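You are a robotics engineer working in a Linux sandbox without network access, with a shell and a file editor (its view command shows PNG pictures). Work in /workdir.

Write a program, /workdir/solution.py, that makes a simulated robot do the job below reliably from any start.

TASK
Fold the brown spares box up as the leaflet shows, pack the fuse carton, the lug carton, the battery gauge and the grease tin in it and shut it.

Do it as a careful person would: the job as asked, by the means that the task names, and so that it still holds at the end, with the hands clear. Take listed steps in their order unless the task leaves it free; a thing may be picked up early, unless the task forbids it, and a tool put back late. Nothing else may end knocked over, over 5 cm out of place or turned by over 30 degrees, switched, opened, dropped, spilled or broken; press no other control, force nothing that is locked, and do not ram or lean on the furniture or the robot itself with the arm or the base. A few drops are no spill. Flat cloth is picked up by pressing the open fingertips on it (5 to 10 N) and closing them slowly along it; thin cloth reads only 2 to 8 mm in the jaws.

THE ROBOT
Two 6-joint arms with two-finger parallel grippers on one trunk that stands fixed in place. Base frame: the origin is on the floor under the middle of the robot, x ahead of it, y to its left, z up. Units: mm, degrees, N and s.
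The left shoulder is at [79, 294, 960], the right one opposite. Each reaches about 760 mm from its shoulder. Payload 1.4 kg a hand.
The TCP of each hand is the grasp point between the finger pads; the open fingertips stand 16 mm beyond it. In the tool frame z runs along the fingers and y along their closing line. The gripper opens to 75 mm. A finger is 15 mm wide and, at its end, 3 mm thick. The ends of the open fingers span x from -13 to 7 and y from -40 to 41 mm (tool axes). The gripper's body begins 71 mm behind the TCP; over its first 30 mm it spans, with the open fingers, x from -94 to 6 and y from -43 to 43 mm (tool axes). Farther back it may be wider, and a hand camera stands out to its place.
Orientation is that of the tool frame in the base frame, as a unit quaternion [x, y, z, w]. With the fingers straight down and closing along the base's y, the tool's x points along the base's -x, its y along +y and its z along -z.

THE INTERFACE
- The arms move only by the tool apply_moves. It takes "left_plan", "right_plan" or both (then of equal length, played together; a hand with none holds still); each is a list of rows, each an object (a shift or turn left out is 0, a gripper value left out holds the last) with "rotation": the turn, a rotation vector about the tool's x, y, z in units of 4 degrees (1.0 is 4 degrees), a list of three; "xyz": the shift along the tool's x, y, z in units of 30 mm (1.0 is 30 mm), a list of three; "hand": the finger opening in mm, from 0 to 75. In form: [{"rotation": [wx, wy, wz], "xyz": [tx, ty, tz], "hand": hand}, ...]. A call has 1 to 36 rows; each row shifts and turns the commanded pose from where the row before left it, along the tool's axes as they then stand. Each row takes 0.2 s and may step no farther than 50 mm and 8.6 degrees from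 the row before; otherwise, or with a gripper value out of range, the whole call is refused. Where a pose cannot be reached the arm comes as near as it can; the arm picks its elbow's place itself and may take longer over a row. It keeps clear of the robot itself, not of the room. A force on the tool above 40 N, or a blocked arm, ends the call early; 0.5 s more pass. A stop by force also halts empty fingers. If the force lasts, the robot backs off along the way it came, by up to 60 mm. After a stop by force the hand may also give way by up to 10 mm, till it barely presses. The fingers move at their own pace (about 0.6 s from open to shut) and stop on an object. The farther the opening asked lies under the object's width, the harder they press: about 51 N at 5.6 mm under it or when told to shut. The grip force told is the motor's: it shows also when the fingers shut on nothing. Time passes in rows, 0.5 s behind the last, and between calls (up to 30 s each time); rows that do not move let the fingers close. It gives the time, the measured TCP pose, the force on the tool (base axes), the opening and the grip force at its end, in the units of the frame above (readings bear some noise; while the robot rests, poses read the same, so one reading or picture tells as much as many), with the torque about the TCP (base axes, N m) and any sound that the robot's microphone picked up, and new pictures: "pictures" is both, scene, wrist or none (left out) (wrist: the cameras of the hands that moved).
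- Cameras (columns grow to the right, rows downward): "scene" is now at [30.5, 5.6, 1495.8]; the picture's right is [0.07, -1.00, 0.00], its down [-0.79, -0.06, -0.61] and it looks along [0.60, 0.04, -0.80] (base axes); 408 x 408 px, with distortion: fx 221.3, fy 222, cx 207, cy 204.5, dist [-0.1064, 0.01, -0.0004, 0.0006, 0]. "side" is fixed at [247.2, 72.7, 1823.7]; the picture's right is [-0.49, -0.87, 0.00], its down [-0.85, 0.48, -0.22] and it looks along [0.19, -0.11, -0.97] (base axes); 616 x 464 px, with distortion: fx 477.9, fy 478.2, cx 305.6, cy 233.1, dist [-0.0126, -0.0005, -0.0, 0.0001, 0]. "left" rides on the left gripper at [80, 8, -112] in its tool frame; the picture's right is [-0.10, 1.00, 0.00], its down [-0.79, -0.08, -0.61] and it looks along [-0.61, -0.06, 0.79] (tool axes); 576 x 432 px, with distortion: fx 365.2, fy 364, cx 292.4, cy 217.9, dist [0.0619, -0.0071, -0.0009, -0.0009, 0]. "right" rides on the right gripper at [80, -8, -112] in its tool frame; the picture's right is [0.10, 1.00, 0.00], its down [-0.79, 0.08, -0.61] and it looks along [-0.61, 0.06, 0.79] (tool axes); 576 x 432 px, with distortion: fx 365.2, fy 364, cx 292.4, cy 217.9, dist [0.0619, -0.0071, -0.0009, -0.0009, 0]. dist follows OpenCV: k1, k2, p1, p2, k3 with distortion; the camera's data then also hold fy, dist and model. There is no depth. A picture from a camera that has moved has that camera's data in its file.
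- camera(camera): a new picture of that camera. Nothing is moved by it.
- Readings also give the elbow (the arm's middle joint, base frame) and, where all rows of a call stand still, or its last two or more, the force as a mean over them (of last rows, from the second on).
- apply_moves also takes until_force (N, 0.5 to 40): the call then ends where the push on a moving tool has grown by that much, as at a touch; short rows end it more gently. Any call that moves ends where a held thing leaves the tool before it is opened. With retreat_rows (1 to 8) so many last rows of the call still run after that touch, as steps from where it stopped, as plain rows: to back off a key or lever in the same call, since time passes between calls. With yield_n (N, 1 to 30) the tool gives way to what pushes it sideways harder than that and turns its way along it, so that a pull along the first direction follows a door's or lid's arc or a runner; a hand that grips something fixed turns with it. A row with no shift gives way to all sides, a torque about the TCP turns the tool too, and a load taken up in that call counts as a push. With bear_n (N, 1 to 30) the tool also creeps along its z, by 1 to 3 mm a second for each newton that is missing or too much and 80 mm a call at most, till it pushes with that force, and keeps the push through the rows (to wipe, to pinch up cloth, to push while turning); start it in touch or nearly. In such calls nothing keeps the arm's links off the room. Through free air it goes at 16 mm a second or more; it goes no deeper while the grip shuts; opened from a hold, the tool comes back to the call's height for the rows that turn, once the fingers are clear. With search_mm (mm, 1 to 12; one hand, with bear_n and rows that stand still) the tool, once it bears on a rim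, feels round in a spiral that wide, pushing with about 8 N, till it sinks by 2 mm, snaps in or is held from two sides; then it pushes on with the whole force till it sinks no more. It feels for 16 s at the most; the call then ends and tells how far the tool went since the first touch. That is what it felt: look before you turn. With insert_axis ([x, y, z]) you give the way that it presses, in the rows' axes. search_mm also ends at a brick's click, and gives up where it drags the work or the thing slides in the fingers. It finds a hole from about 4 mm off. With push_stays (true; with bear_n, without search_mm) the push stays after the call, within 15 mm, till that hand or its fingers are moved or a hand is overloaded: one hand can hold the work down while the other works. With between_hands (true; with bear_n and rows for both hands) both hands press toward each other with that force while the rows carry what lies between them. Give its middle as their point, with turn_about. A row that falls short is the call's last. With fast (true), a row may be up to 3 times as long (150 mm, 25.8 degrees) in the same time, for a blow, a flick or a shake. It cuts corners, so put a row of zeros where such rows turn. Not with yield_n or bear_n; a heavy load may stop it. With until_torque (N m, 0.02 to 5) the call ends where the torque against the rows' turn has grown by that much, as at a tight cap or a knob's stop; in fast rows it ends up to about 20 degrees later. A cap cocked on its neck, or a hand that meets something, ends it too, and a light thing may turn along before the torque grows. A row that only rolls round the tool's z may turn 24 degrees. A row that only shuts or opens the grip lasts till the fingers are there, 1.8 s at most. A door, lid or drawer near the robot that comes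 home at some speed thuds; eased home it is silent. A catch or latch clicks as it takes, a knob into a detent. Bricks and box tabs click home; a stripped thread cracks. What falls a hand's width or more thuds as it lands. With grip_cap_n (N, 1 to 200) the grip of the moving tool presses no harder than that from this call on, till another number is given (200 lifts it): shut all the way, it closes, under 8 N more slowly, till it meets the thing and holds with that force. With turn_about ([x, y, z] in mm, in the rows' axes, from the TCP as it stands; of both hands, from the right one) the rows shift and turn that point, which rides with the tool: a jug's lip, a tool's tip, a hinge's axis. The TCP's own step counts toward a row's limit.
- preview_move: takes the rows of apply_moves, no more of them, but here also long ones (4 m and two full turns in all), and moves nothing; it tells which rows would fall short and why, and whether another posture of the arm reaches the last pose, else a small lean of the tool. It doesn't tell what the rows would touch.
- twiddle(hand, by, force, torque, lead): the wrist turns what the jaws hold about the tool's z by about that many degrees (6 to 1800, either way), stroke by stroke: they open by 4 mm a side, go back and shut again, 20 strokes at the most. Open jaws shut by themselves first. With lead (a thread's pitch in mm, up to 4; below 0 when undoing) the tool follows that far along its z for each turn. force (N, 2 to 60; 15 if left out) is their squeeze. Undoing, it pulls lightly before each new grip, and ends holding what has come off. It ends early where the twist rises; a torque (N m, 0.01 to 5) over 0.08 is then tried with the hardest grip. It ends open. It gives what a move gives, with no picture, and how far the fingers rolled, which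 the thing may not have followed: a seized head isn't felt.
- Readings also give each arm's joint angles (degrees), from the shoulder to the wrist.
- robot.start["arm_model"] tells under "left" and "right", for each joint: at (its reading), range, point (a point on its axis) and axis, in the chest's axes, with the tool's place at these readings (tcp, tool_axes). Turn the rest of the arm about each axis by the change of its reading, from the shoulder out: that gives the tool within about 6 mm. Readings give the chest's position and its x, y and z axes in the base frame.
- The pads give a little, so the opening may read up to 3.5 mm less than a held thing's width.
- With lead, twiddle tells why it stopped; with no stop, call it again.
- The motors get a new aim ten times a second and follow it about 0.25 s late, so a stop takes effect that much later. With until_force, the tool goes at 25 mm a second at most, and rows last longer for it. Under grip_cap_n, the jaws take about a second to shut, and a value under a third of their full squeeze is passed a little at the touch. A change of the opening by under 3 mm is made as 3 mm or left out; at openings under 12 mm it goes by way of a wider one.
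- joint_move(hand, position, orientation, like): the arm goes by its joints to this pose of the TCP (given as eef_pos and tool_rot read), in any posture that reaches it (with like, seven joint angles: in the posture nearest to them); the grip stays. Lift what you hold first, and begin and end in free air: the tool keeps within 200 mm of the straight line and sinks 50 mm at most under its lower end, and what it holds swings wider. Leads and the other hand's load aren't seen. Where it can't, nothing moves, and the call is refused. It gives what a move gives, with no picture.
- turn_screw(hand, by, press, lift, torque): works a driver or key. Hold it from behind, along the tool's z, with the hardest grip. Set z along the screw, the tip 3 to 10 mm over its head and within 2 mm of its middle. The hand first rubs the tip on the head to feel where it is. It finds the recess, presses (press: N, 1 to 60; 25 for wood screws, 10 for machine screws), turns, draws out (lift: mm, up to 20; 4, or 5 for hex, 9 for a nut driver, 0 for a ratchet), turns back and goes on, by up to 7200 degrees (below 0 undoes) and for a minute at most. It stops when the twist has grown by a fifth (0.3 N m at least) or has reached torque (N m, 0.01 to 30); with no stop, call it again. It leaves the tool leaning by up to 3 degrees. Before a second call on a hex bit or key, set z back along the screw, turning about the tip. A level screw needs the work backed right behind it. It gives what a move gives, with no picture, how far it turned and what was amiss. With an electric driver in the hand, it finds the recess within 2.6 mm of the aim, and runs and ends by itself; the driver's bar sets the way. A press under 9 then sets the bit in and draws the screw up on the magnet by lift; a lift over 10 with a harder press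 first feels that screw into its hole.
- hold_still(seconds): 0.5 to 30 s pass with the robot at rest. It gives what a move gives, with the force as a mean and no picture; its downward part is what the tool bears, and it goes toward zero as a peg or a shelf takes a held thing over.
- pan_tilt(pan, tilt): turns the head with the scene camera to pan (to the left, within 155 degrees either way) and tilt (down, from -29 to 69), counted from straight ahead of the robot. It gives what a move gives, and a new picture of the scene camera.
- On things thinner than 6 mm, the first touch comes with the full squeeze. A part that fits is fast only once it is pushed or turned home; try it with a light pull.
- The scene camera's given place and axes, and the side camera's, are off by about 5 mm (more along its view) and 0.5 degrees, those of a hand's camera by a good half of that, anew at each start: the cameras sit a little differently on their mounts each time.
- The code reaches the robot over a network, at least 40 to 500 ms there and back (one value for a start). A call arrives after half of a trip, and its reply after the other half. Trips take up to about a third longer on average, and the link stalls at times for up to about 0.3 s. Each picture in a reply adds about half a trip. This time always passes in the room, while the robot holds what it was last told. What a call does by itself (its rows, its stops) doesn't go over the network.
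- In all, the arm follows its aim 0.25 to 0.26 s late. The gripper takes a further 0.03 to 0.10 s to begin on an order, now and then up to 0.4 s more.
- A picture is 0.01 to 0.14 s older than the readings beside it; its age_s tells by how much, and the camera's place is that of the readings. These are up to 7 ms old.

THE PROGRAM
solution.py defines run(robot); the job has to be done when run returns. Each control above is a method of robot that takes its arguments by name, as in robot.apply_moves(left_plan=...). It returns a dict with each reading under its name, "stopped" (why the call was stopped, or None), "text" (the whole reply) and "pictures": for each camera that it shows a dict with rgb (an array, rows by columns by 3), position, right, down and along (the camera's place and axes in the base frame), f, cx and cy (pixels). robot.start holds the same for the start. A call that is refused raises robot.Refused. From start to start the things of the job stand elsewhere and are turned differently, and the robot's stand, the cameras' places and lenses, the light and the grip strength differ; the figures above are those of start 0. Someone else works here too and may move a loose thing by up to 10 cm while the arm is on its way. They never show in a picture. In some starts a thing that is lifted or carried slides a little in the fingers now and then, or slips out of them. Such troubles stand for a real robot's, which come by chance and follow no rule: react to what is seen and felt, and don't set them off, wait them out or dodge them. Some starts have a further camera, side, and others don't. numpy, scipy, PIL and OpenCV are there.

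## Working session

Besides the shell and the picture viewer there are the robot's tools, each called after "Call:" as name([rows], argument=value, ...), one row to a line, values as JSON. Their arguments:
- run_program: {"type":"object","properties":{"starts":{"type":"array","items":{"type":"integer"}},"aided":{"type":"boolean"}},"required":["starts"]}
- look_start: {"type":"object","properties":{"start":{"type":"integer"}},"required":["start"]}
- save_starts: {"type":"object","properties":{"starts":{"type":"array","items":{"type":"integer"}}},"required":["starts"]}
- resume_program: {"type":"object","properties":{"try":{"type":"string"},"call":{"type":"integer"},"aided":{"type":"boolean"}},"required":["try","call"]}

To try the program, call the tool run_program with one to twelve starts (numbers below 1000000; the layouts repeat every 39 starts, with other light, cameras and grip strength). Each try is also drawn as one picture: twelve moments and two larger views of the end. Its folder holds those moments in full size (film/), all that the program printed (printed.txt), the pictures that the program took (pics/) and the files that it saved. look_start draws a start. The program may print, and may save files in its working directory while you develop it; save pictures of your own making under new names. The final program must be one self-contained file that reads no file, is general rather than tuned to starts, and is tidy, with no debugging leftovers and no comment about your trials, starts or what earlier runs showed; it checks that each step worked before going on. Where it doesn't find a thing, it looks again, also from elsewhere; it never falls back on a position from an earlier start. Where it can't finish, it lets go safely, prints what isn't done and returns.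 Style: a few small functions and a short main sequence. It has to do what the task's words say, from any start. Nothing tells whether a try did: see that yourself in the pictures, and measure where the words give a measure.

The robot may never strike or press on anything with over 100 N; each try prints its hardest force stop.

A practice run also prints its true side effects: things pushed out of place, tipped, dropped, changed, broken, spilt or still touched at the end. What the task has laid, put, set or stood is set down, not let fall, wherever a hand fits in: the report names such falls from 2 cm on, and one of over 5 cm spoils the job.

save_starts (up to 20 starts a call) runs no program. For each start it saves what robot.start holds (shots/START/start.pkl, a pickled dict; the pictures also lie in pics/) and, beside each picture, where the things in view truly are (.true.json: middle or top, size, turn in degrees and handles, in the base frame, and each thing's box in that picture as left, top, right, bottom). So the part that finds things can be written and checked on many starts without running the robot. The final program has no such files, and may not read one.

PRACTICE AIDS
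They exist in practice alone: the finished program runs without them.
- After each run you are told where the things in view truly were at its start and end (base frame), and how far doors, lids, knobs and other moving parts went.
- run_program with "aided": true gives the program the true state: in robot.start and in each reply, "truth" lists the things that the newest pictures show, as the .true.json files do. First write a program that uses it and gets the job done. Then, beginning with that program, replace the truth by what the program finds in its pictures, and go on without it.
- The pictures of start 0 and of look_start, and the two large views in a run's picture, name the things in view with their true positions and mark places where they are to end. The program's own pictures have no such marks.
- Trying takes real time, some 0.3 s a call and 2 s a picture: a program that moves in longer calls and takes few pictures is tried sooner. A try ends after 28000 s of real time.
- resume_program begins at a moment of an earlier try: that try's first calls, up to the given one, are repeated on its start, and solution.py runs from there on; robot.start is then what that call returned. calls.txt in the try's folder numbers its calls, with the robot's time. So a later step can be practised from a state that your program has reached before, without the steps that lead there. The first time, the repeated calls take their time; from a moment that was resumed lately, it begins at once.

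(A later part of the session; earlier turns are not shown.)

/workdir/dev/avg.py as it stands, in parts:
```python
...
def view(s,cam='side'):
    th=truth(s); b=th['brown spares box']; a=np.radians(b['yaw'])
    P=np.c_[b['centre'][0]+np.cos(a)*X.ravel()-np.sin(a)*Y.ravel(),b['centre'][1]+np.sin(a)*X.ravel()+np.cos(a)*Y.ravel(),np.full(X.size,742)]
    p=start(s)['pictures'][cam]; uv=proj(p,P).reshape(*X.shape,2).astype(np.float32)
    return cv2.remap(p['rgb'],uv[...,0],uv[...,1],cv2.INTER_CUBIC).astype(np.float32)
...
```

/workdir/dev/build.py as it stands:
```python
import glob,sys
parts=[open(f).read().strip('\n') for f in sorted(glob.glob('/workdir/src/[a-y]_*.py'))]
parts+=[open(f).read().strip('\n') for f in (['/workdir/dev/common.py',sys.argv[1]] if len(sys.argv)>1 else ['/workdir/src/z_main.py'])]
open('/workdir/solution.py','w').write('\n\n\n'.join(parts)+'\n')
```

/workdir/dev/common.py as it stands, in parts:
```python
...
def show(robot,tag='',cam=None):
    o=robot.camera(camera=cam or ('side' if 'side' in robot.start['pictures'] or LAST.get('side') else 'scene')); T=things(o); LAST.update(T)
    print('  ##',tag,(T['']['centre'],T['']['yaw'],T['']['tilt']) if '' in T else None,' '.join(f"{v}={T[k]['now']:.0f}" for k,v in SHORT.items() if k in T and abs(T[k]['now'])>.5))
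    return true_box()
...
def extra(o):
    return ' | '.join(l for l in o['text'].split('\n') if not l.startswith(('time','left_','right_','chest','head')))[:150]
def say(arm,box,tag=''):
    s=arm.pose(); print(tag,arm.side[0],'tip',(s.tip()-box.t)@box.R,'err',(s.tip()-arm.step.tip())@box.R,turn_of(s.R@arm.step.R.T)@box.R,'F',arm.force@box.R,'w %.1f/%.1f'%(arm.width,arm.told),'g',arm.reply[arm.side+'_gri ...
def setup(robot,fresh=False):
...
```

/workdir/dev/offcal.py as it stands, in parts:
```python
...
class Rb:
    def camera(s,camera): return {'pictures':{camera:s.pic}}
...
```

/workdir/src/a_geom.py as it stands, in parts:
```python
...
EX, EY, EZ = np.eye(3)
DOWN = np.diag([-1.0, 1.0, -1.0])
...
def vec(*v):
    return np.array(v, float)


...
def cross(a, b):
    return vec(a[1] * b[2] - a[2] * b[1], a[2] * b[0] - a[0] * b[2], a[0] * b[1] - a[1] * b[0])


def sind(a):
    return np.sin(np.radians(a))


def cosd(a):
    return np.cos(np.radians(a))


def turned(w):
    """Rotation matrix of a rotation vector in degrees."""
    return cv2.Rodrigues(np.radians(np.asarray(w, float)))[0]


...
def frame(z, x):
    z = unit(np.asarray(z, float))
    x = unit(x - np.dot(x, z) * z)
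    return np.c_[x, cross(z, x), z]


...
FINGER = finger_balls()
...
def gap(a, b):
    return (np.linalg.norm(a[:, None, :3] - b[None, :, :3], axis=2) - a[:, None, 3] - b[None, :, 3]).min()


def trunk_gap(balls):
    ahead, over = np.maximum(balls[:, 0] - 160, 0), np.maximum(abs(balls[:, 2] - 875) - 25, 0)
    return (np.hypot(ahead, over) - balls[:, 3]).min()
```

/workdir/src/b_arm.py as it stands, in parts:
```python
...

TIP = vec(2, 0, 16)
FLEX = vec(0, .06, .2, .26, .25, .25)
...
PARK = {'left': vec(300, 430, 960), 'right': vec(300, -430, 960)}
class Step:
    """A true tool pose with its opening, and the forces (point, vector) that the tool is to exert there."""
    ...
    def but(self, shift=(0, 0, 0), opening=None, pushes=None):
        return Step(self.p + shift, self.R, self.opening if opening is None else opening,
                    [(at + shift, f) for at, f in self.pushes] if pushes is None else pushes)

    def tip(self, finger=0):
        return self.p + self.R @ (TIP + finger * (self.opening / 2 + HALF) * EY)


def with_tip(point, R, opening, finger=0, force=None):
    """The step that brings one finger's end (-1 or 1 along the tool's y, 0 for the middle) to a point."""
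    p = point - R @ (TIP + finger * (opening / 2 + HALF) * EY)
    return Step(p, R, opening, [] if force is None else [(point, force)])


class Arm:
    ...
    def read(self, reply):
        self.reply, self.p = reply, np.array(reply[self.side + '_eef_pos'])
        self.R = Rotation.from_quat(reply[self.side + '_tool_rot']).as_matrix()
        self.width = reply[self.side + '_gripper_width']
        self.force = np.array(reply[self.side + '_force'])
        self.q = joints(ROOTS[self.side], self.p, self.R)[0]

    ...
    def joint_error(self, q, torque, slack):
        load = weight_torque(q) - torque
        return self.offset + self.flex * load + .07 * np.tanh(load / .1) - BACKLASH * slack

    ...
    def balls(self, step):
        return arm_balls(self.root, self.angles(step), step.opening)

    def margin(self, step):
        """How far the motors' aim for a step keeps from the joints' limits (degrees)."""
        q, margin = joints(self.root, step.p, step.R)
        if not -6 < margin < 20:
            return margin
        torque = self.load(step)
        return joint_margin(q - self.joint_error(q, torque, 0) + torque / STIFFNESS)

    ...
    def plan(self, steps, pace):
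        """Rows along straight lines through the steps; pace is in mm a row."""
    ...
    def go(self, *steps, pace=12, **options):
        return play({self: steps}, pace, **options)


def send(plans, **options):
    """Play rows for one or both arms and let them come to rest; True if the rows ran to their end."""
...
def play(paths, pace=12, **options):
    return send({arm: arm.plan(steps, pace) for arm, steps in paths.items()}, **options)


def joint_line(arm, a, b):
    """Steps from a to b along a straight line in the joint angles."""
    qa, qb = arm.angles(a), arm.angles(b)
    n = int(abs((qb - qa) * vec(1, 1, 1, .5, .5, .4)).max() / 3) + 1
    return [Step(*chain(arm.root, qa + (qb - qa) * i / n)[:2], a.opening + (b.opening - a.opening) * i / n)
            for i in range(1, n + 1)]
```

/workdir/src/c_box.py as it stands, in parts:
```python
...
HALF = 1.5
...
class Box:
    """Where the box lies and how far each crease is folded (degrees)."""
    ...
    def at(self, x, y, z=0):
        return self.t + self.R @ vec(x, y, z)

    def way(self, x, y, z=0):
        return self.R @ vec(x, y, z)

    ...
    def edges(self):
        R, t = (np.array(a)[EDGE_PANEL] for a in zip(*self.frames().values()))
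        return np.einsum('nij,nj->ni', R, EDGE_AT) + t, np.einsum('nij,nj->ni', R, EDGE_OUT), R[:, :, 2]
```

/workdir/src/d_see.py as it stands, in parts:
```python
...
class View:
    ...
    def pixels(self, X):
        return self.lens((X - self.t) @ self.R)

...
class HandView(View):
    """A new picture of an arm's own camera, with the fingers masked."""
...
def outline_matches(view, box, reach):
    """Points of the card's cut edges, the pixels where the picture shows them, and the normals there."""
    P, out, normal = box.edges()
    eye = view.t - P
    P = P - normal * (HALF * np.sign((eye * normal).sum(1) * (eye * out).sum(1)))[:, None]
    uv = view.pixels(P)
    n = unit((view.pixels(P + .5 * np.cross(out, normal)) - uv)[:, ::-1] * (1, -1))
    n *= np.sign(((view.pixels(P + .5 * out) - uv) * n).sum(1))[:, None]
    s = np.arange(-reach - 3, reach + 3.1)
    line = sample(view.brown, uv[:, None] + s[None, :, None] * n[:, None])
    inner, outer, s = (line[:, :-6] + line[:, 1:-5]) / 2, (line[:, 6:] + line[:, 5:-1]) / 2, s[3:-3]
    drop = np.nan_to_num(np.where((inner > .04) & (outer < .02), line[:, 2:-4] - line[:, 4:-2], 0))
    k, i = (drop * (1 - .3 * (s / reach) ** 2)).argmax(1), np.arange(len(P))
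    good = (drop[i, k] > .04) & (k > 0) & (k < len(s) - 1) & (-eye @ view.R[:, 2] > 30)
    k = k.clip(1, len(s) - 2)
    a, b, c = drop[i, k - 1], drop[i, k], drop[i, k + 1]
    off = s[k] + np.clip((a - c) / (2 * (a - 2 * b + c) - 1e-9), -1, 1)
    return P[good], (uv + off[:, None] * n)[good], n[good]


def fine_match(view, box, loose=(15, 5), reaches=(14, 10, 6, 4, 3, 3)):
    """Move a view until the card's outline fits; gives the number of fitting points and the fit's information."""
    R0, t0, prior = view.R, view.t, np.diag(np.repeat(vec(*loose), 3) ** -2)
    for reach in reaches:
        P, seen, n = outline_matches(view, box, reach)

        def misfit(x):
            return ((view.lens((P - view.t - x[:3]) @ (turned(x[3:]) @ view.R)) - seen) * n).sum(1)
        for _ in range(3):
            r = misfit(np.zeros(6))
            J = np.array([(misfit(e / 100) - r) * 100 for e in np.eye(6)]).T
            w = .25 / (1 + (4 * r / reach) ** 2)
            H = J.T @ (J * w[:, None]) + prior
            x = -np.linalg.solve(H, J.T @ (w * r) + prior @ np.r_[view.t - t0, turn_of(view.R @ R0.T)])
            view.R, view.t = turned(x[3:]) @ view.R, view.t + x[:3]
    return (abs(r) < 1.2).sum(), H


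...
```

View /tmp/m.png

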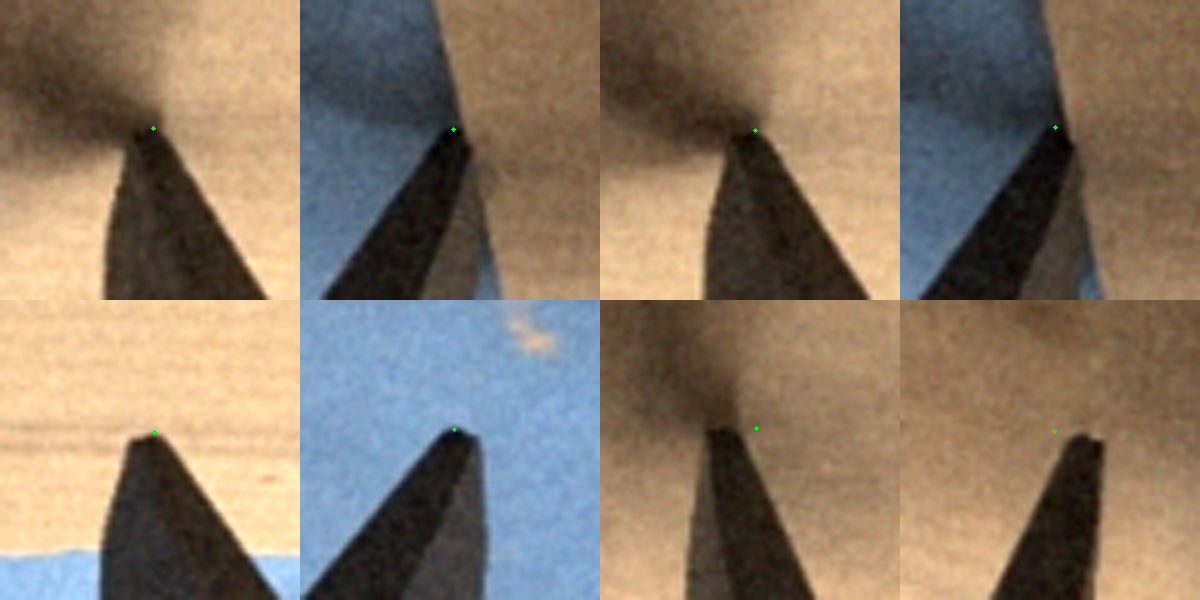

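```bash
cd /workdir/src && python3 - <<'E'
s=open('d_see.py').read()
s=s.replace('''    """Points of the card's cut edges, the pixels where the picture shows them, and the normals there."""
    P, out, normal = box.edges()
    eye = view.t - P
    P = P - normal * (HALF * np.sign((eye * normal).sum(1) * (eye * out).sum(1)))[:, None]
''','''    """Which points of the card's cut edges show, on which face, at which pixels, and the normals there."""
    P, out, normal = box.edges()
    eye = view.t - P
    face = -HALF * np.sign((eye * normal).sum(1) * (eye * out).sum(1))[:, None]
    P = P + normal * face
''').replace("return P[good], (uv","return good, face[good], (uv").replace('''        P, seen, n = outline_matches(view, box, reach)
''','''        good, face, seen, n = outline_matches(view, box, reach)
        P, _, normal = box.edges()
        P = P[good] + normal[good] * face
''')
s+='''

def fit_box(views, box, loose=(5, 5, 2), creases=(), reaches=(14, 10, 6, 4, 3, 3)):
    """The box that best fits the views, starting from a guess; creases lists (name, spread) left free."""
    spread = np.r_[loose, [s for _, s in creases], np.tile(np.repeat((1.2, .3), 3), len(views))]
    count, poses = 3 + len(creases), [(v.R, v.t) for v in views]

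    def state(x):
        x = x * spread
        for v, (R, t), d in zip(views, poses, x[count:].reshape(-1, 6)):
            pivot = t + 150 * R[:, 2]
            v.R, v.t = turned(d[3:]) @ R, pivot + turned(d[3:]) @ (t - pivot) + d[:3]
        angles = {name: box.angles.get(name, 0) + d for (name, _), d in zip(creases, x[3:])}
        return Box(box.x + x[0], box.y + x[1], box.yaw + x[2], {**box.angles, **angles})

    def misfit(x):
        P, _, normal = state(x).edges()
        return np.concatenate([((v.pixels(P[good] + normal[good] * face) - seen) * n).sum(1)
                               for v, (good, face, seen, n) in zip(views, matches)])
    x = np.zeros(len(spread))
    for reach in reaches:
        guess = state(x)
        matches = [outline_matches(v, guess, reach) for v in views]
        r = misfit(x)
        J = np.array([(misfit(x + e / 100) - r) * 100 for e in np.eye(len(x))]).T
        for _ in range(3):
            w = .25 / (1 + (4 * r / reach) ** 2)
            H = J.T @ (J * w[:, None]) + np.eye(len(x))
            x = x - np.linalg.solve(H, J.T @ (w * r) + x)
            r = misfit(x)
    found = state(x)
    found.support, found.doubt = (abs(r) < 1.2).sum(), (np.sqrt(np.diag(np.linalg.inv(H))) * spread)[:count]
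    return found
'''
open('d_see.py','w').write(s)
s=open('b_arm.py').read()
s=s.replace("TIP = vec(2, 0, 16)","TIP = vec(3, 0, 16)")
open('b_arm.py','w').write(s)
E
cd ../dev && cat > t2.py <<'E'
def pinch_frame(u,cam,tilt,roll):
    R=turned(tilt*cross(EZ,cam))@frame(-EZ,cam)
    R=turned(roll*cross(u,EZ))@R
    return R,int(np.sign(R[:,1]@u))
def trial(robot):
    arms,box=setup(robot); L,Rr=arms; a=Rr
    def st(roll,w,tilt,lift=0,fi=0,fo=0):
        u=box.way(-1,0); I=box.at(-96.5+14,-10,3+3*abs(sind(tilt)))
        R,g=pinch_frame(u,box.way(0,1),tilt,roll); s=with_tip(I+lift*EZ,R,w,-g); s.pushes=[(s.tip(-g),-fi*EZ),(s.tip(g),-fo*EZ)]; return s
    for tilt,grip,fi,fo,r0 in ((35,12,16,6,-5),(10,6,10,6,-5),(10,12,16,6,-5),(10,20,22,6,-6),(-10,12,16,6,-5)):
        S=lambda roll,w,**k: st(roll,w,tilt,**k)
        print('====',tilt,grip,fi,fo,r0,a.margin(S(-5,60)),a.margin(S(45,60)))
        a.go(*joint_line(a,a.step,S(r0,75,lift=30)),pace=30,grip_cap_n=200); box=show(robot); box=fit_box([HandView(a)],box); print(box.t,box.yaw,box.support,box.doubt)
        a.go(S(r0,69,lift=8)); a.go(S(r0,69),S(r0,69,fi=fi/2,fo=fo),pace=5); say(a,box,'down')
        a.go(S(r0,61,fi=fi,fo=fo),pace=3)
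        send({a:[dict(hand=0.0)]*6},grip_cap_n=grip); say(a,box,'shut')
        for r in (3,9,15,25,35,45):
            w=61-6*(r/45)**2; rows=a.plan([S(r,w,fi=fi)],5)
            for x in rows: x['hand']=0.0
            send({a:rows}); say(a,box,'roll %d'%r); b=show(robot,r)
            if a.width<40: break
        a.told=0.0; a.step.opening=75; a.go(a.step,grip_cap_n=200)
        a.go(a.step.but(pushes=[]),a.step.but(30*EZ,pushes=[]),pace=5); b=show(robot,'off')
        if b.angles.get(('side',-1),0)>3:
            robot.hold_still(seconds=10); show(robot,'later'); break
E
sed -i "s/if not l.startswith(('time','left_','right_','chest','head'))/if not l.startswith(('time','left_','right_','chest','head','left joints','right joints'))/" common.py; python3 build.py t2.py
```

```text
(no output)
```

Call:
run_program(starts=[1], aided=true)

```text
start 1: the program ran to its end; ended at 124 s after 64 calls; force stops 0; side effects: none; picture: runs/015_start1/film.png
truly, at the start (base frame, mm): brown spares box middle [319.0, 90.0, 741.0], turned 176.0 degrees; fuse carton middle [310.0, 347.0, 749.0], turned -131.0 degrees; brown spares box inside top [319.0, 88.0, 743.0], turned 176.0 degrees; lug carton middle [359.0, 444.0, 750.0], turned -39.0 degrees; battery gauge middle [385.0, -407.0, 750.0], turned -174.0 degrees; grease tin middle [508.0, -290.0, 749.0], turned -113.0 degrees; brown spares box lid middle [305.0, -106.0, 741.0], turned to 0.0 degrees (shut 90.0, open 0.0); brown spares box lid flap middle [298.0, -196.0, 741.0], turned to 0.0 degrees (shut 90.0, open 0.0); brown spares box left lid wing middle [414.0, -117.0, 741.0], turned to 0.0 degrees (shut 90.0, open 0.0); brown spares box back wall middle [311.0, -10.0, 741.0],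 turned to -0.0 degrees (shut 90.0, open 0.0); brown spares box right lid wing middle [194.0, -101.0, 741.0], turned to 0.0 degrees (shut 90.0, open 0.0); brown spares box front wall middle [326.0, 191.0, 741.0], turned to -0.0 degrees (shut 90.0, open 0.0); brown spares box wall top middle [328.0, 218.0, 741.0], turned to -0.0 degrees (shut 90.0, open 0.0); brown spares box right front ear middle [206.0, 201.0, 741.0], turned to -0.0 degrees (shut 90.0, open 0.0); brown spares box inner wall middle [330.0, 245.0, 741.0], turned to 0.0 degrees (shut 90.0, open 0.0); brown spares box left back ear middle [432.0, -18.0, 741.0], turned to 0.0 degrees (shut 90.0, open 0.0)
truly, at the end (base frame, mm): brown spares box middle [264.0, 122.0, 741.0], turned -180.0 degrees; fuse carton middle [310.0, 347.0, 749.0], turned -131.0 degrees; brown spares box inside top [264.0, 120.0, 743.0], turned -180.0 degrees; lug carton middle [359.0, 444.0, 750.0], turned -39.0 degrees; battery gauge middle [385.0, -407.0, 750.0], turned -174.0 degrees; grease tin middle [508.0, -290.0, 749.0], turned -113.0 degrees; brown spares box left back ear middle [385.0, 22.0, 742.0], turned to 0.9 degrees (shut 90.0, open 0.0); brown spares box left side middle [384.0, 123.0, 742.0], turned to 0.3 degrees (shut 90.0, open 0.0); brown spares box back wall middle [264.0, 21.0, 741.0], turned to 0.0 degrees (shut 90.0, open 0.0); brown spares box left lid wing middle [375.0, -77.0, 742.0], turned to 0.1 degrees (shut 90.0, open 0.0); brown spares box left front ear middle [383.0, 225.0, 742.0], turned to 0.3 degrees (shut 90.0, open 0.0); brown spares box lid middle [265.0, -75.0, 741.0], turned to -0.0 degrees (shut 90.0, open 0.0); brown spares box front wall middle [263.0, 222.0, 742.0], turned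 to 0.1 degrees (shut 90.0, open 0.0); brown spares box wall top middle [263.0, 250.0, 742.0], turned to 0.0 degrees (shut 90.0, open 0.0); brown spares box right side middle [143.0, 121.0, 742.0], turned to 0.2 degrees (shut 90.0, open 0.0); brown spares box inner wall middle [262.0, 277.0, 742.0], turned to 0.0 degrees (shut 90.0, open 0.0)
truly, parts that move: brown spares box lid turns from 90 (shut) to 0 (open) degrees: 0 at the start, -0.3 to 0 on the way, -0 at the end; brown spares box lid flap turns from 90 (shut) to 0 (open) degrees: 0 at the start, 0 to 0 on the way, 0 at the end; brown spares box left lid wing turns from 90 (shut) to 0 (open) degrees: 0 at the start, 0 to 0.1 on the way, 0.1 at the end; brown spares box back wall turns from 90 (shut) to 0 (open) degrees: -0 at the start, -0 to 0.3 on the way, 0 at the end; brown spares box right lid wing turns from 90 (shut) to 0 (open) degrees: 0 at the start, 0 to 0 on the way, 0 at the end; brown spares box front wall turns from 90 (shut) to 0 (open) degrees: -0 at the start, -0 to 0.2 on the way, 0.1 at the end; brown spares box wall top turns from 90 (shut) to 0 (open) degrees: -0 at the start, -0 to -0 on the way, 0 at the end; brown spares box right front ear turns from 90 (shut) to 0 (open) degrees: -0 at the start, -0 to -0 on the way, -0 at the end
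```

```bash
/workdir/dev/p 200
```

```text
  ## start ([319.0, 90.0, 741.0], 176.0, 0) 
==== 35 12 16 6 -5 48.640307459187724 54.53849984363925
  ##  ([319.0, 90.0, 741.0], 176.0, 0) 
[318.3  88.5 740. ] 175.73483693576915 97 [1.2 2.2 0.3]
down r tip [-121.5  -12.9    8.3] err [-3.1 -2.9  6.7] [-0.1  1.5  0.7] F [ 1.2  0.8 19.4] w 68.7/69.0 g 0.1 
shut r tip [-123.3  -13.6    9.2] err [-8.9 -3.6  7.2] [-0.1  3.3  0.9] F [-0.6  0.3 26.2] w 58.8/61.0 g 10.1 
roll 3 r tip [-121.   -13.6   11.8] err [-6.6 -3.6  5.4] [-0.9  2.   0.5] F [-3.1 -2.  15.2] w 58.5/61.0 g 8.9 
  ## 3 ([322.0, 91.0, 741.0], 176.0, 0) ls=8
roll 9 r tip [-114.   -12.3   13.3] err [-0.  -2.3  3.6] [-0.5  0.6  0.4] F [-1.  -1.7 14. ] w 38.4/61.0 g 0.1 
  ## 9 ([324.0, 90.0, 741.0], 176.0, 0) 
  ## off ([324.0, 90.0, 741.0], 176.0, 0) 
==== 10 6 10 6 -5 -63.99568618199953 48.82040619520921
  ##  ([324.0, 90.0, 741.0], 176.0, 0) 
[324.3  88.8 740. ] 175.2667857490725 37 [1.2 2.3 0.4]
down r tip [-96.   14.2   6.8] err [22.4 24.2  6.5] [ 1.3 -0.1  0.1] F [ 2.5  0.1 17.1] w 70.7/71.0 g 0.2 stops so far: 1
shut r tip [-110.4   15.6    4.1] err [ 4.  25.6  3.4] [2.7 4.3 0.2] F [-1.4 -2.8 20.8] w 25.8/61.0 g 4.4 stops so far: 1
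roll 3 r tip [-104.4   13.4    3.4] err [10.1 23.4 -1.7] [ 5.4 -0.9 -0.3] F [-1.2 -2.3 11.5] w 0.0/61.0 g 41.3 stops so far: 1
  ## 3 ([324.0, 91.0, 741.0], 176.0, 0) 
  ## off ([315.0, 94.0, 741.0], 177.0, 0) 
==== 10 12 16 6 -5 -74.98845651865702 49.439483515213375
  ##  ([315.0, 94.0, 741.0], 177.0, 0) 
[315.7  93.7 740. ] 176.6739041398576 38 [1.2 3.1 0.3]
down r tip [-100.2   15.4    6.5] err [18.2 25.4  6.2] [2.5 1.8 0.6] F [ 1.  -0.9 19.5] w 69.9/70.5 g 0.0 stops so far: 1
shut r tip [-104.9   19.1    1. ] err [0. 0. 0.] [0. 0. 0.] F [-3.9 -4.3  3.8] w 47.6/63.0 g 0.0 stops so far: 2 | stopped in row 1 (right hand): the arm was blocked (hand on something outside); the c
roll 3 r tip [-98.7  13.9   5.5] err [15.7 23.9  0.3] [ 5.7 -2.1 -0.4] F [ 1.1 -0.6 22.2] w 0.7/61.0 g 5.1 stops so far: 2
  ## 3 ([318.0, 95.0, 741.0], 176.0, 0) lbe=1
  ## off ([312.0, 99.0, 741.0], 177.0, 0) lbe=1
==== 10 20 22 6 -6 -74.29328328719669 48.23175620424588
  ##  ([312.0, 99.0, 741.0], 177.0, 0) lbe=1
[312.6  98.  740. ] 177.1713390908133 47 [1.2 2.5 0.3]
down r tip [-100.    15.     6.6] err [18.3 25.   6.8] [1.6 2.3 0.2] F [ 2.9 -1.3 23.4] w 70.4/70.5 g 0.1 stops so far: 2
shut r tip [-105.1   18.9    1. ] err [-4.  -3.1 -0.2] [-1.1  0.2  0.1] F [0.6 0.6 3. ] w 0.0/62.3 g 0.0 stops so far: 3
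roll 3 r tip [-107.    13.4    6. ] err [ 7.5 23.4  0.8] [ 5.3 -0.2 -0.1] F [ 2.   0.7 28.9] w 0.0/62.3 g 0.1 stops so far: 3
  ## 3 ([301.0, 98.0, 741.0], 178.0, 0) lbe=1
  ## off ([287.0, 106.0, 742.0], 179.0, 0) lbe=1
==== -10 12 16 6 -5 -284.2143570013533 6.061179702482516
  ##  ([287.0, 105.0, 742.0], 179.0, 0) 
[286.9 103.8 740. ] 179.53806156681864 30 [1.6 1.7 0.6]
down r tip [-73.3  69.1   6.6] err [45.1 79.1  6.2] [2.1 1.6 0.8] F [-1.  -0.8 21.2] w 71.1/71.2 g 0.5 stops so far: 3
shut r tip [-78.5  79.4   4.2] err [0. 0. 0.] [0. 0. 0.] F [ 0.7 -1.8  3.5] w 57.1/63.0 g 0.1 stops so far: 4 | stopped in row 1 (right hand): the arm was blocked (hand on something outside); the comm
roll 3 r tip [-73.8  62.2   6.9] err [40.7 72.2  1.7] [ 4.1 -0.7  0.1] F [-1.2  0.4 20.9] w 0.0/60.4 g 5.6 stops so far: 4
  ## 3 ([286.0, 117.0, 741.0], -180.0, 0) lbe=1
  ## off ([264.0, 122.0, 741.0], -180.0, 0) lbe=1
```

```bash
cd /workdir/dev
cat > t2.py <<'E'
def pinch_frame(u,cam,tilt,roll):
    R=turned(tilt*cross(EZ,cam))@frame(-EZ,cam)
    R=turned(roll*cross(u,EZ))@R
    return R,int(np.sign(R[:,1]@u))
def trial(robot):
    arms,box=setup(robot); L,Rr=arms
    for name,H,U,W,d,grip,fi,fo,r0,top,pace in (
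        (('side',-1),(-96.5,-10),(-1,0),48,14,5,9,4,-4,30,20),
        (('side',-1),(-96.5,-10),(-1,0),48,14,10,14,5,-4,30,20),
        (('front ear',-1),(-116,-73.3),(0,-1),60,7,5,9,4,-4,30,12),
        (('back ear',-1),(-116,73.3),(0,1),54,10,5,9,4,-4,50,12),
        (('wing',-1),(-92,210),(-1,0),39,20,5,9,4,-4,30,20)):
        def st(roll,w,c,tilt,lift=0,fi=0,fo=0):
            u=box.way(*U); I=box.at(*H,3+3*abs(sind(tilt)))-d*u
            R,g=pinch_frame(u,c*cross(EZ,u),tilt,roll); s=with_tip(I+lift*EZ,R,w,-g); s.pushes=[(s.tip(-g),-fi*EZ),(s.tip(g),-fo*EZ)]; return s
        best=max((min(25,*(arm.margin(st(r,62,c,t)) for r in (-5,20,top)))-abs(t)*.3,i,c,t) for i,arm in enumerate(arms) for c in (1,-1) for t in range(-30,46,5))
        a=arms[best[1]]; S=lambda roll,w,**k: st(roll,w,*best[2:],**k); w0=W+d-1.5
        print('====',name,grip,best)
        a.go(*joint_line(a,a.step,S(r0,75,lift=50)),pace=30,grip_cap_n=200); box=show(robot); box=fit_box([HandView(a)],box)
        a.go(S(r0,w0+7,lift=8)); a.go(S(r0,w0+7),S(r0,w0+7,fi=fi/2,fo=fo),pace=5); say(a,box,'down')
        rows=a.plan([S(r0,w0,fi=fi,fo=fo)],3)+[dict(xyz=[0,0,0])]*3+a.plan([S(top,w0-3,fi=fi)],pace)
        for x in rows: x['hand']=0.0
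        send({a:rows},grip_cap_n=grip); say(a,box,'roll %d'%top); b=show(robot,top); robot.camera(camera=a.side)
        a.told=0.0; a.step.opening=75; a.go(a.step,grip_cap_n=200)
        a.go(a.step.but(pushes=[]),a.step.but(70*EZ,pushes=[]),pace=8); box=show(robot,'off')
        a.go(*joint_line(a,a.step,Step(PARK[a.side],DOWN,75)),pace=30);box=show(robot,'later')
        if abs(box.angles.get(('side',-1),0))>3: break
E
python3 build.py t2.py
```

```text
(no output)
```

Call:
run_program(starts=[1], aided=true)

```text
start 1: the program ran to its end; ended at 53 s after 28 calls; force stops 0; side effects: none; picture: runs/016_start1/film.png
truly, at the start (base frame, mm): brown spares box middle [319.0, 90.0, 741.0], turned 176.0 degrees; fuse carton middle [310.0, 347.0, 749.0], turned -131.0 degrees; brown spares box inside top [319.0, 88.0, 743.0], turned 176.0 degrees; lug carton middle [359.0, 444.0, 750.0], turned -39.0 degrees; battery gauge middle [385.0, -407.0, 750.0], turned -174.0 degrees; grease tin middle [508.0, -290.0, 749.0], turned -113.0 degrees; brown spares box lid middle [305.0, -106.0, 741.0], turned to 0.0 degrees (shut 90.0, open 0.0); brown spares box lid flap middle [298.0, -196.0, 741.0], turned to 0.0 degrees (shut 90.0, open 0.0); brown spares box left lid wing middle [414.0, -117.0, 741.0], turned to 0.0 degrees (shut 90.0, open 0.0); brown spares box back wall middle [311.0, -10.0, 741.0], turned to -0.0 degrees (shut 90.0, open 0.0); brown spares box right lid wing middle [194.0, -101.0, 741.0], turned to 0.0 degrees (shut 90.0, open 0.0); brown spares box front wall middle [326.0, 191.0, 741.0], turned to -0.0 degrees (shut 90.0, open 0.0); brown spares box wall top middle [328.0, 218.0, 741.0], turned to -0.0 degrees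 (shut 90.0, open 0.0); brown spares box right front ear middle [206.0, 201.0, 741.0], turned to -0.0 degrees (shut 90.0, open 0.0); brown spares box inner wall middle [330.0, 245.0, 741.0], turned to 0.0 degrees (shut 90.0, open 0.0); brown spares box left back ear middle [432.0, -18.0, 741.0], turned to 0.0 degrees (shut 90.0, open 0.0)
truly, at the end (base frame, mm): brown spares box middle [306.0, 87.0, 741.0], turned 177.0 degrees; fuse carton middle [310.0, 347.0, 749.0], turned -131.0 degrees; brown spares box inside top [306.0, 85.0, 743.0], turned 177.0 degrees; lug carton middle [359.0, 444.0, 750.0], turned -39.0 degrees; battery gauge middle [385.0, -407.0, 750.0], turned -174.0 degrees; grease tin middle [508.0, -290.0, 749.0], turned -113.0 degrees; brown spares box inner wall middle [313.0, 242.0, 742.0], turned to -0.0 degrees (shut 90.0, open 0.0); brown spares box wall top middle [312.0, 215.0, 742.0], turned to 0.0 degrees (shut 90.0, open 0.0); brown spares box lid flap middle [293.0, -200.0, 741.0], turned to 0.0 degrees (shut 90.0, open 0.0); brown spares box front wall middle [310.0, 187.0, 742.0], turned to 0.2 degrees (shut 90.0, open 0.0); brown spares box right front ear middle [190.0, 195.0, 742.0], turned to 0.2 degrees (shut 90.0, open 0.0); brown spares box left front ear middle [431.0, 184.0, 744.0], turned to 0.0 degrees (shut 90.0, open 0.0); brown spares box lid middle [297.0, -109.0, 742.0], turned to -0.0 degrees (shut 90.0, open 0.0); brown spares box left lid wing middle [407.0, -117.0, 742.0], turned to 0.2 degrees (shut 90.0, open 0.0); brown spares box right lid wing middle [187.0, -107.0, 742.0], turned to -0.0 degrees (shut 90.0, open 0.0); brown spares box right side middle [185.0, 92.0, 742.0], turned to 0.0 degrees (shut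 90.0, open 0.0)
truly, parts that move: brown spares box lid turns from 90 (shut) to 0 (open) degrees: 0 at the start, 0 to 0 on the way, -0 at the end; brown spares box lid flap turns from 90 (shut) to 0 (open) degrees: 0 at the start, 0 to 0 on the way, 0 at the end; brown spares box left lid wing turns from 90 (shut) to 0 (open) degrees: 0 at the start, 0 to 0.2 on the way, 0.2 at the end; brown spares box back wall turns from 90 (shut) to 0 (open) degrees: -0 at the start, -0 to -0 on the way, 0 at the end; brown spares box right lid wing turns from 90 (shut) to 0 (open) degrees: 0 at the start, 0 to 0 on the way, -0 at the end; brown spares box front wall turns from 90 (shut) to 0 (open) degrees: -0 at the start, -0 to 0.2 on the way, 0.2 at the end; brown spares box wall top turns from 90 (shut) to 0 (open) degrees: -0 at the start, -0 to -0 on the way, 0 at the end; brown spares box right front ear turns from 90 (shut) to 0 (open) degrees: -0 at the start, -0 to 0.2 on the way, 0.2 at the end
```

```bash
/workdir/dev/p 200
```

```text
  ## start ([319.0, 90.0, 741.0], 176.0, 0) 
==== ('side', -1) 5 (25.0, 0, 1, 0)
  ##  ([319.0, 90.0, 741.0], 176.0, 0) 
down l tip [-118.4   -8.1    3.1] err [-0.8  1.9  2.6] [ 0.3  0.3 -0.2] F [-1.1  0.9 13.2] w 66.8/67.5 g 0.1 
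roll 30 l tip [-106.4   -7.    12.7] err [ 2.3  3.  -5.4] [ 1.  -0.3 -0.3] F [-2.  -0.   2.7] w 26.0/60.5 g 0.2 
  ## 30 ([319.0, 90.0, 741.0], 176.0, 0) ls=2
  ## off ([312.0, 88.0, 742.0], 177.0, 0) ls=2
  ## later ([312.0, 88.0, 742.0], 177.0, 0) 
==== ('side', -1) 10 (25.0, 0, 1, 0)
  ##  ([312.0, 88.0, 742.0], 177.0, 0) ls=2
down l tip [-118.8   -7.2    4.1] err [-1.2  2.8  3.6] [ 0.2  0.3 -0.5] F [ 1.9 -0.9 16.6] w 67.7/67.5 g 0.0 
roll 30 l tip [-109.9   -5.3   14.1] err [-1.2  4.7 -4. ] [ 1.4  0.2 -0.5] F [-4.1 -0.2  8.8] w 25.8/59.8 g 0.1 
  ## 30 ([313.0, 88.0, 741.0], 176.0, 0) ls=5
  ## off ([306.0, 87.0, 741.0], 177.0, 0) ls=5
  ## later ([306.0, 87.0, 741.0], 177.0, 0) 
```

```bash
cd /workdir/dev && cat > t2.py <<'E'
def pinch_frame(u,cam,tilt,roll):
    R=turned(tilt*cross(EZ,cam))@frame(-EZ,cam)
    R=turned(roll*cross(u,EZ))@R
    return R,int(np.sign(R[:,1]@u))
def trial(robot):
    arms,box=setup(robot); L,Rr=arms
    for name,H,U,W,d,grip,fi,fo,r0,tops,pace in (
        (('side',-1),(-96.5,-10),(-1,0),48,14,12,16,6,-4,[25],20),
        (('side',-1),(-96.5,-10),(-1,0),48,14,10,14,6,-4,[10,20,30],20),
        (('side',-1),(-96.5,-10),(-1,0),48,14,8,12,4,-4,[20,35,45,55],20),
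        (('front ear',1),(116,-73.3),(0,-1),60,7,5,9,4,-4,[10,20,30,45],12),
        (('wing',-1),(-92,210),(-1,0),39,20,8,12,4,-4,[25],20),
        (('wing',-1),(-92,210),(-1,0),39,20,8,12,4,-4,[15,30],20)):
        def st(roll,w,c,tilt,lift=0,fi=0,fo=0):
            u=box.way(*U); I=box.at(*H,3+3*abs(sind(tilt)))-d*u
            R,g=pinch_frame(u,c*cross(EZ,u),tilt,roll); s=with_tip(I+lift*EZ,R,w,-g); s.pushes=[(s.tip(-g),-fi*EZ),(s.tip(g),-fo*EZ)]; return s
        best=max((min(25,*(arm.margin(st(r,62,c,t)) for r in (-5,20,tops[-1])),*(trunk_gap(arm.balls(st(r,62,c,t)))-15 for r in (-5,tops[-1])))-abs(t)*.3,i,c,t) for i,arm in enumerate(arms) for c in (1,-1) for t in range(-30,46,5))
        a=arms[best[1]]; S=lambda roll,w,**k: st(roll,w,*best[2:],**k); w0=W+d-1.5
        print('====',name,grip,best)
        if best[0]<-5: continue
        a.go(*joint_line(a,a.step,S(r0,75,lift=70)),pace=30,grip_cap_n=200); box=show(robot); box=fit_box([HandView(a)],box)
        a.go(S(r0,w0+7,lift=8)); a.go(S(r0,w0+7),S(r0,w0+7,fi=fi/2,fo=fo),pace=5); say(a,box,'down')
        rows=a.plan([S(r0,w0,fi=fi,fo=fo)],3)+[dict(xyz=[0,0,0])]*3
        for top in tops:
            rows+=a.plan([S(top,w0-6*(top/45)**2,fi=fi)],pace)
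            for x in rows: x['hand']=0.0
            send({a:rows},grip_cap_n=grip); say(a,box,'roll %d'%top); b=show(robot,top,a.side); rows=[]
            if a.width<35: break
        a.go(a.step.but(pushes=[]),pace=8); a.told=0.0; a.step.opening=75; a.go(a.step.but(3*EZ),grip_cap_n=200)
        a.go(a.step.but(70*EZ,pushes=[]),pace=8); box=show(robot,'off')
        a.go(*joint_line(a,a.step,Step(PARK[a.side],DOWN,75)),pace=30);box=show(robot,'later')
E
python3 build.py t2.py
```

```text
(no output)
```

Call:
run_program(starts=[1], aided=true)

```text
start 1: the program ran to its end; ended at 126 s after 69 calls; force stops 2, the hardest at 40 N; side effects: none; picture: runs/017_start1/film.png
truly, at the start (base frame, mm): brown spares box middle [319.0, 90.0, 741.0], turned 176.0 degrees; fuse carton middle [310.0, 347.0, 749.0], turned -131.0 degrees; brown spares box inside top [319.0, 88.0, 743.0], turned 176.0 degrees; lug carton middle [359.0, 444.0, 750.0], turned -39.0 degrees; battery gauge middle [385.0, -407.0, 750.0], turned -174.0 degrees; grease tin middle [508.0, -290.0, 749.0], turned -113.0 degrees; brown spares box lid middle [305.0, -106.0, 741.0], turned to 0.0 degrees (shut 90.0, open 0.0); brown spares box lid flap middle [298.0, -196.0, 741.0], turned to 0.0 degrees (shut 90.0, open 0.0); brown spares box left lid wing middle [414.0, -117.0, 741.0], turned to 0.0 degrees (shut 90.0, open 0.0); brown spares box back wall middle [311.0, -10.0, 741.0], turned to -0.0 degrees (shut 90.0, open 0.0); brown spares box right lid wing middle [194.0, -101.0, 741.0], turned to 0.0 degrees (shut 90.0, open 0.0); brown spares box front wall middle [326.0, 191.0, 741.0], turned to -0.0 degrees (shut 90.0, open 0.0); brown spares box wall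 top middle [328.0, 218.0, 741.0], turned to -0.0 degrees (shut 90.0, open 0.0); brown spares box right front ear middle [206.0, 201.0, 741.0], turned to -0.0 degrees (shut 90.0, open 0.0); brown spares box inner wall middle [330.0, 245.0, 741.0], turned to 0.0 degrees (shut 90.0, open 0.0); brown spares box left back ear middle [432.0, -18.0, 741.0], turned to 0.0 degrees (shut 90.0, open 0.0)
truly, at the end (base frame, mm): brown spares box middle [315.0, 94.0, 742.0], turned 176.0 degrees; fuse carton middle [310.0, 347.0, 749.0], turned -131.0 degrees; brown spares box inside top [315.0, 93.0, 743.0], turned 176.0 degrees; lug carton middle [359.0, 444.0, 750.0], turned -39.0 degrees; battery gauge middle [385.0, -407.0, 750.0], turned -174.0 degrees; grease tin middle [508.0, -290.0, 749.0], turned -113.0 degrees; brown spares box inner wall middle [327.0, 249.0, 742.0], turned to -0.0 degrees (shut 90.0, open 0.0); brown spares box wall top middle [325.0, 222.0, 742.0], turned to 0.0 degrees (shut 90.0, open 0.0); brown spares box front wall middle [323.0, 195.0, 742.0], turned to 0.1 degrees (shut 90.0, open 0.0); brown spares box right front ear middle [203.0, 206.0, 742.0], turned to 0.2 degrees (shut 90.0, open 0.0); brown spares box lid flap middle [294.0, -192.0, 742.0], turned to 0.3 degrees (shut 90.0, open 0.0); brown spares box left front ear middle [443.0, 187.0, 742.0], turned to 0.0 degrees (shut 90.0, open 0.0); brown spares box lid middle [301.0, -101.0, 741.0], turned to 0.0 degrees (shut 90.0, open 0.0); brown spares box right side middle [195.0, 103.0, 742.0], turned to 0.1 degrees (shut 90.0, open 0.0); brown spares box left lid wing middle [410.0, -113.0, 742.0], turned to 0.5 degrees (shut 90.0, open 0.0); brown spares box right lid wing middle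 [190.0, -96.0, 742.0], turned to 0.1 degrees (shut 90.0, open 0.0)
truly, parts that move: brown spares box lid turns from 90 (shut) to 0 (open) degrees: 0 at the start, -0.2 to 0 on the way, 0 at the end; brown spares box lid flap turns from 90 (shut) to 0 (open) degrees: 0 at the start, 0 to 0.3 on the way, 0.3 at the end; brown spares box left lid wing turns from 90 (shut) to 0 (open) degrees: 0 at the start, 0 to 0.5 on the way, 0.5 at the end; brown spares box back wall turns from 90 (shut) to 0 (open) degrees: -0 at the start, -0.1 to 0.1 on the way, -0 at the end; brown spares box right lid wing turns from 90 (shut) to 0 (open) degrees: 0 at the start, 0 to 0.1 on the way, 0.1 at the end; brown spares box front wall turns from 90 (shut) to 0 (open) degrees: -0 at the start, -0 to 0.1 on the way, 0.1 at the end; brown spares box wall top turns from 90 (shut) to 0 (open) degrees: -0 at the start, -0 to -0 on the way, 0 at the end; brown spares box right front ear turns from 90 (shut) to 0 (open) degrees: -0 at the start, -0 to 0.2 on the way, 0.2 at the end
```

```bash
/workdir/dev/p 200
```

```text
  ## start ([319.0, 90.0, 741.0], 176.0, 0) 
==== ('side', -1) 12 (25.0, 0, 1, 0)
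  ##  ([319.0, 90.0, 741.0], 176.0, 0) 
down l tip [-118.5   -7.8    4.7] err [-0.8  2.2  4.2] [ 0.   0.4 -0.1] F [ 3.2 -1.1 18.6] w 67.7/67.5 g 0.0 
roll 25 l tip [-115.1  -13.1   -0.1] err [0. 0. 0.] [0. 0. 0.] F [-1.5  0.3  0. ] w 51.3/60.5 g 0.0 stops so far: 1, the hardest at 40 N | stopped in row 6 (left hand): the force on the tool passed it
  ## 25 ([317.0, 91.0, 742.0], 177.0, 0) 
  ## off ([317.0, 91.0, 741.0], 177.0, 0) 
  ## later ([317.0, 91.0, 741.0], 177.0, 0) 
==== ('side', -1) 10 (25.0, 0, 1, 0)
  ##  ([317.0, 91.0, 741.0], 177.0, 0) 
down l tip [-120.2   -3.     4.3] err [-2.5  7.   3.8] [ 1.3  0.6 -0.7] F [ 2.1 -0.3 18. ] w 66.6/67.5 g 0.2 stops so far: 1, the hardest at 40 N
roll 10 l tip [-115.9   -8.6    0.2] err [0. 0. 0.] [0. 0. 0.] F [-0.2  0.5  0.4] w 50.7/62.8 g 0.0 stops so far: 2, the hardest at 40 N | stopped in row 6 (left hand): the force on the tool passed it
  ## 10 ([316.0, 93.0, 741.0], 178.0, 0) 
roll 20 l tip [-111.7   -5.     8.5] err [ 0.1  5.  -5.2] [1.3 0.2 0.1] F [-0.4  1.8 12.1] w 11.6/56.4 g 0.1 stops so far: 2, the hardest at 40 N
  ## 20 ([321.0, 92.0, 742.0], 177.0, 0) 
  ## off ([315.0, 92.0, 741.0], 177.0, 0) 
  ## later ([315.0, 92.0, 741.0], 177.0, 0) 
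==== ('side', -1) 8 (23.5, 0, 1, -5)
  ##  ([315.0, 92.0, 741.0], 177.0, 0) 
down l tip [-120.4   -4.2    3.7] err [-2.7  5.8  2.9] [ 1.1  0.6 -0. ] F [ 2.2 -1.5 14.4] w 67.7/67.5 g 0.0 stops so far: 2, the hardest at 40 N
roll 20 l tip [-113.9   -1.8   10. ] err [-2.1  8.2 -4. ] [2.2 0.6 0.2] F [-0.7  0.4 10.2] w 21.4/59.7 g 0.0 stops so far: 2, the hardest at 40 N
  ## 20 ([322.0, 91.0, 741.0], 177.0, 0) 
  ## off ([319.0, 91.0, 741.0], 177.0, 0) 
  ## later ([319.0, 91.0, 741.0], 177.0, 0) 
==== ('front ear', 1) 5 (np.float64(-6.375757028877274), 0, 1, -30)
==== ('wing', -1) 8 (25.0, 1, -1, 0)
  ##  ([319.0, 91.0, 741.0], 177.0, 0) 
down r tip [-109.3  208.2    2. ] err [-3.7 -1.8  1.3] [-0.4 -0.  -0.2] F [ 1.5 -0.1 13.9] w 64.8/64.5 g 0.1 stops so far: 2, the hardest at 40 N
roll 25 r tip [-103.2  206.1    9.4] err [-4.6 -3.9 -6. ] [-1.8  0.1 -0.3] F [-2.5  0.6  5.4] w 19.4/56.7 g 0.1 stops so far: 2, the hardest at 40 N
  ## 25 ([320.0, 90.0, 742.0], 177.0, 0) 
  ## off ([316.0, 93.0, 742.0], 176.0, 0) 
  ## later ([316.0, 93.0, 742.0], 176.0, 0) 
==== ('wing', -1) 8 (25.0, 1, -1, 0)
  ##  ([316.0, 93.0, 742.0], 176.0, 0) 
down r tip [-109.5  209.3    1.8] err [-3.8 -0.7  1.2] [-0.3 -0.1 -0.3] F [ 2.1  1.7 13. ] w 64.8/64.5 g 0.0 stops so far: 2, the hardest at 40 N
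roll 15 r tip [-103.9  208.2    7.7] err [-3.  -1.8 -3.1] [-1.   0.1 -0.6] F [-1.2 -0.3  8.6] w 26.4/59.8 g 0.1 stops so far: 2, the hardest at 40 N
  ## 15 ([319.0, 92.0, 742.0], 177.0, 0) 
  ## off ([315.0, 94.0, 742.0], 176.0, 0) 
  ## later ([315.0, 94.0, 742.0], 176.0, 0) 
```

```bash
cd /workdir/dev && sed -i 's/load = weight_torque(q) - torque$/load = weight_torque(q) - .55 * torque/' ../src/b_arm.py && cat >> common.py <<'E'
def pinch_frame(u,cam,tilt,roll):
    R=turned(tilt*cross(EZ,cam))@frame(-EZ,cam)
    R=turned(roll*cross(u,EZ))@R
    return R,int(np.sign(R[:,1]@u))
def holder(arm,points,others,opening=0):
    best=None
    for k,pt in enumerate(points):
        for az in range(0,360,30):
            for tl in (0,15,30,45):
                if tl==0 and az: continue
                z=turned(az*EZ)@vec(sind(tl),0,-cosd(tl))
                for c in range(0,360,30):
                    R=frame(z,turned(c*EZ)@EX); s=with_tip(pt,R,opening)
                    if opening and abs(R[2,1])>.05: continue
                    m=arm.margin(s)
                    if m<10: continue
                    B=arm.balls(s); hi=B[2*len(FINGER):]
                    if (hi[:,2]-hi[:,3]).min()<765 or trunk_gap(B)<30: continue
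                    g=min(gap(B,o) for o in others); sc=min(g,40)+min(m,25)*.5-tl*.3-k*3
                    if best is None or sc>best[0]: best=(sc,s,m,az,tl,c,k,g)
    print('hold',best[0],best[2:]); return best[1]
E
cat > t3.py <<'E'
def trial(robot):
    arms,box=setup(robot); a,h=arms; name=('side',-1)
    def st(phi,lean,out=0,up=0,N=0,fz=0,tilt=0):
        u=box.way(-1,0); d=cosd(phi)*u+sind(phi)*EZ; E=box.at(-96.5,-45,HALF)+(48+HALF+out)*d+(up-HALF)*EZ
        R,g=pinch_frame(u,box.way(0,1),tilt,-lean); s=with_tip(E,R,75,g,-N*d-fz*EZ); return s
    hs=holder(h,[box.at(x,y,3) for x,y in ((0,-20),(20,-20),(20,0),(40,0),(40,30),(60,30))],[a.balls(st(p,l,up=k)) for p,l,k in ((0,10,0),(0,-5,30),(40,-5,0))])
    h.go(*joint_line(h,h.step,hs.but(50*EZ)),pace=30); h.go(hs.but(5*EZ)); hp=lambda f: hs.but(pushes=[(hs.tip(),f-14*EZ)])
    h.go(hs,hp(0),pace=5); say(h,box,'hold')
    for lean,N,tilt in ((8,5,0),(0,5,0),(-6,5,0),(8,10,0),(0,10,0),(16,10,0)):
        print('====',lean,N,tilt,a.margin(st(0,lean)))
        a.go(*joint_line(a,a.step,st(0,lean,6,40)),pace=30); box=show(robot); box=fit_box([HandView(a)],box)
        a.go(st(0,lean,6,6)); a.go(st(0,lean,6),st(0,lean,6,fz=3),st(0,lean,0,fz=3,N=2),pace=4); u=box.way(-1,0)
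        play({a:[st(0,lean,N=N,fz=3)],h:[hp(N*u)]},4); say(a,box,'push')
        for phi in (8,16,24,32,45):
            a.go(st(phi,lean,N=N,fz=-1.5),pace=4); say(a,box,'phi %d'%phi); b=show(robot,phi)
            if b.angles[name]<phi*.4: break
        play({a:[st(phi,lean,out=4,up=3)],h:[hp(0)]},6); a.go(st(phi,lean,out=10,up=30)); b=show(robot,'off')
        if b.angles[name]>12: break
E
python3 build.py t3.py
```

```text
(no output)
```

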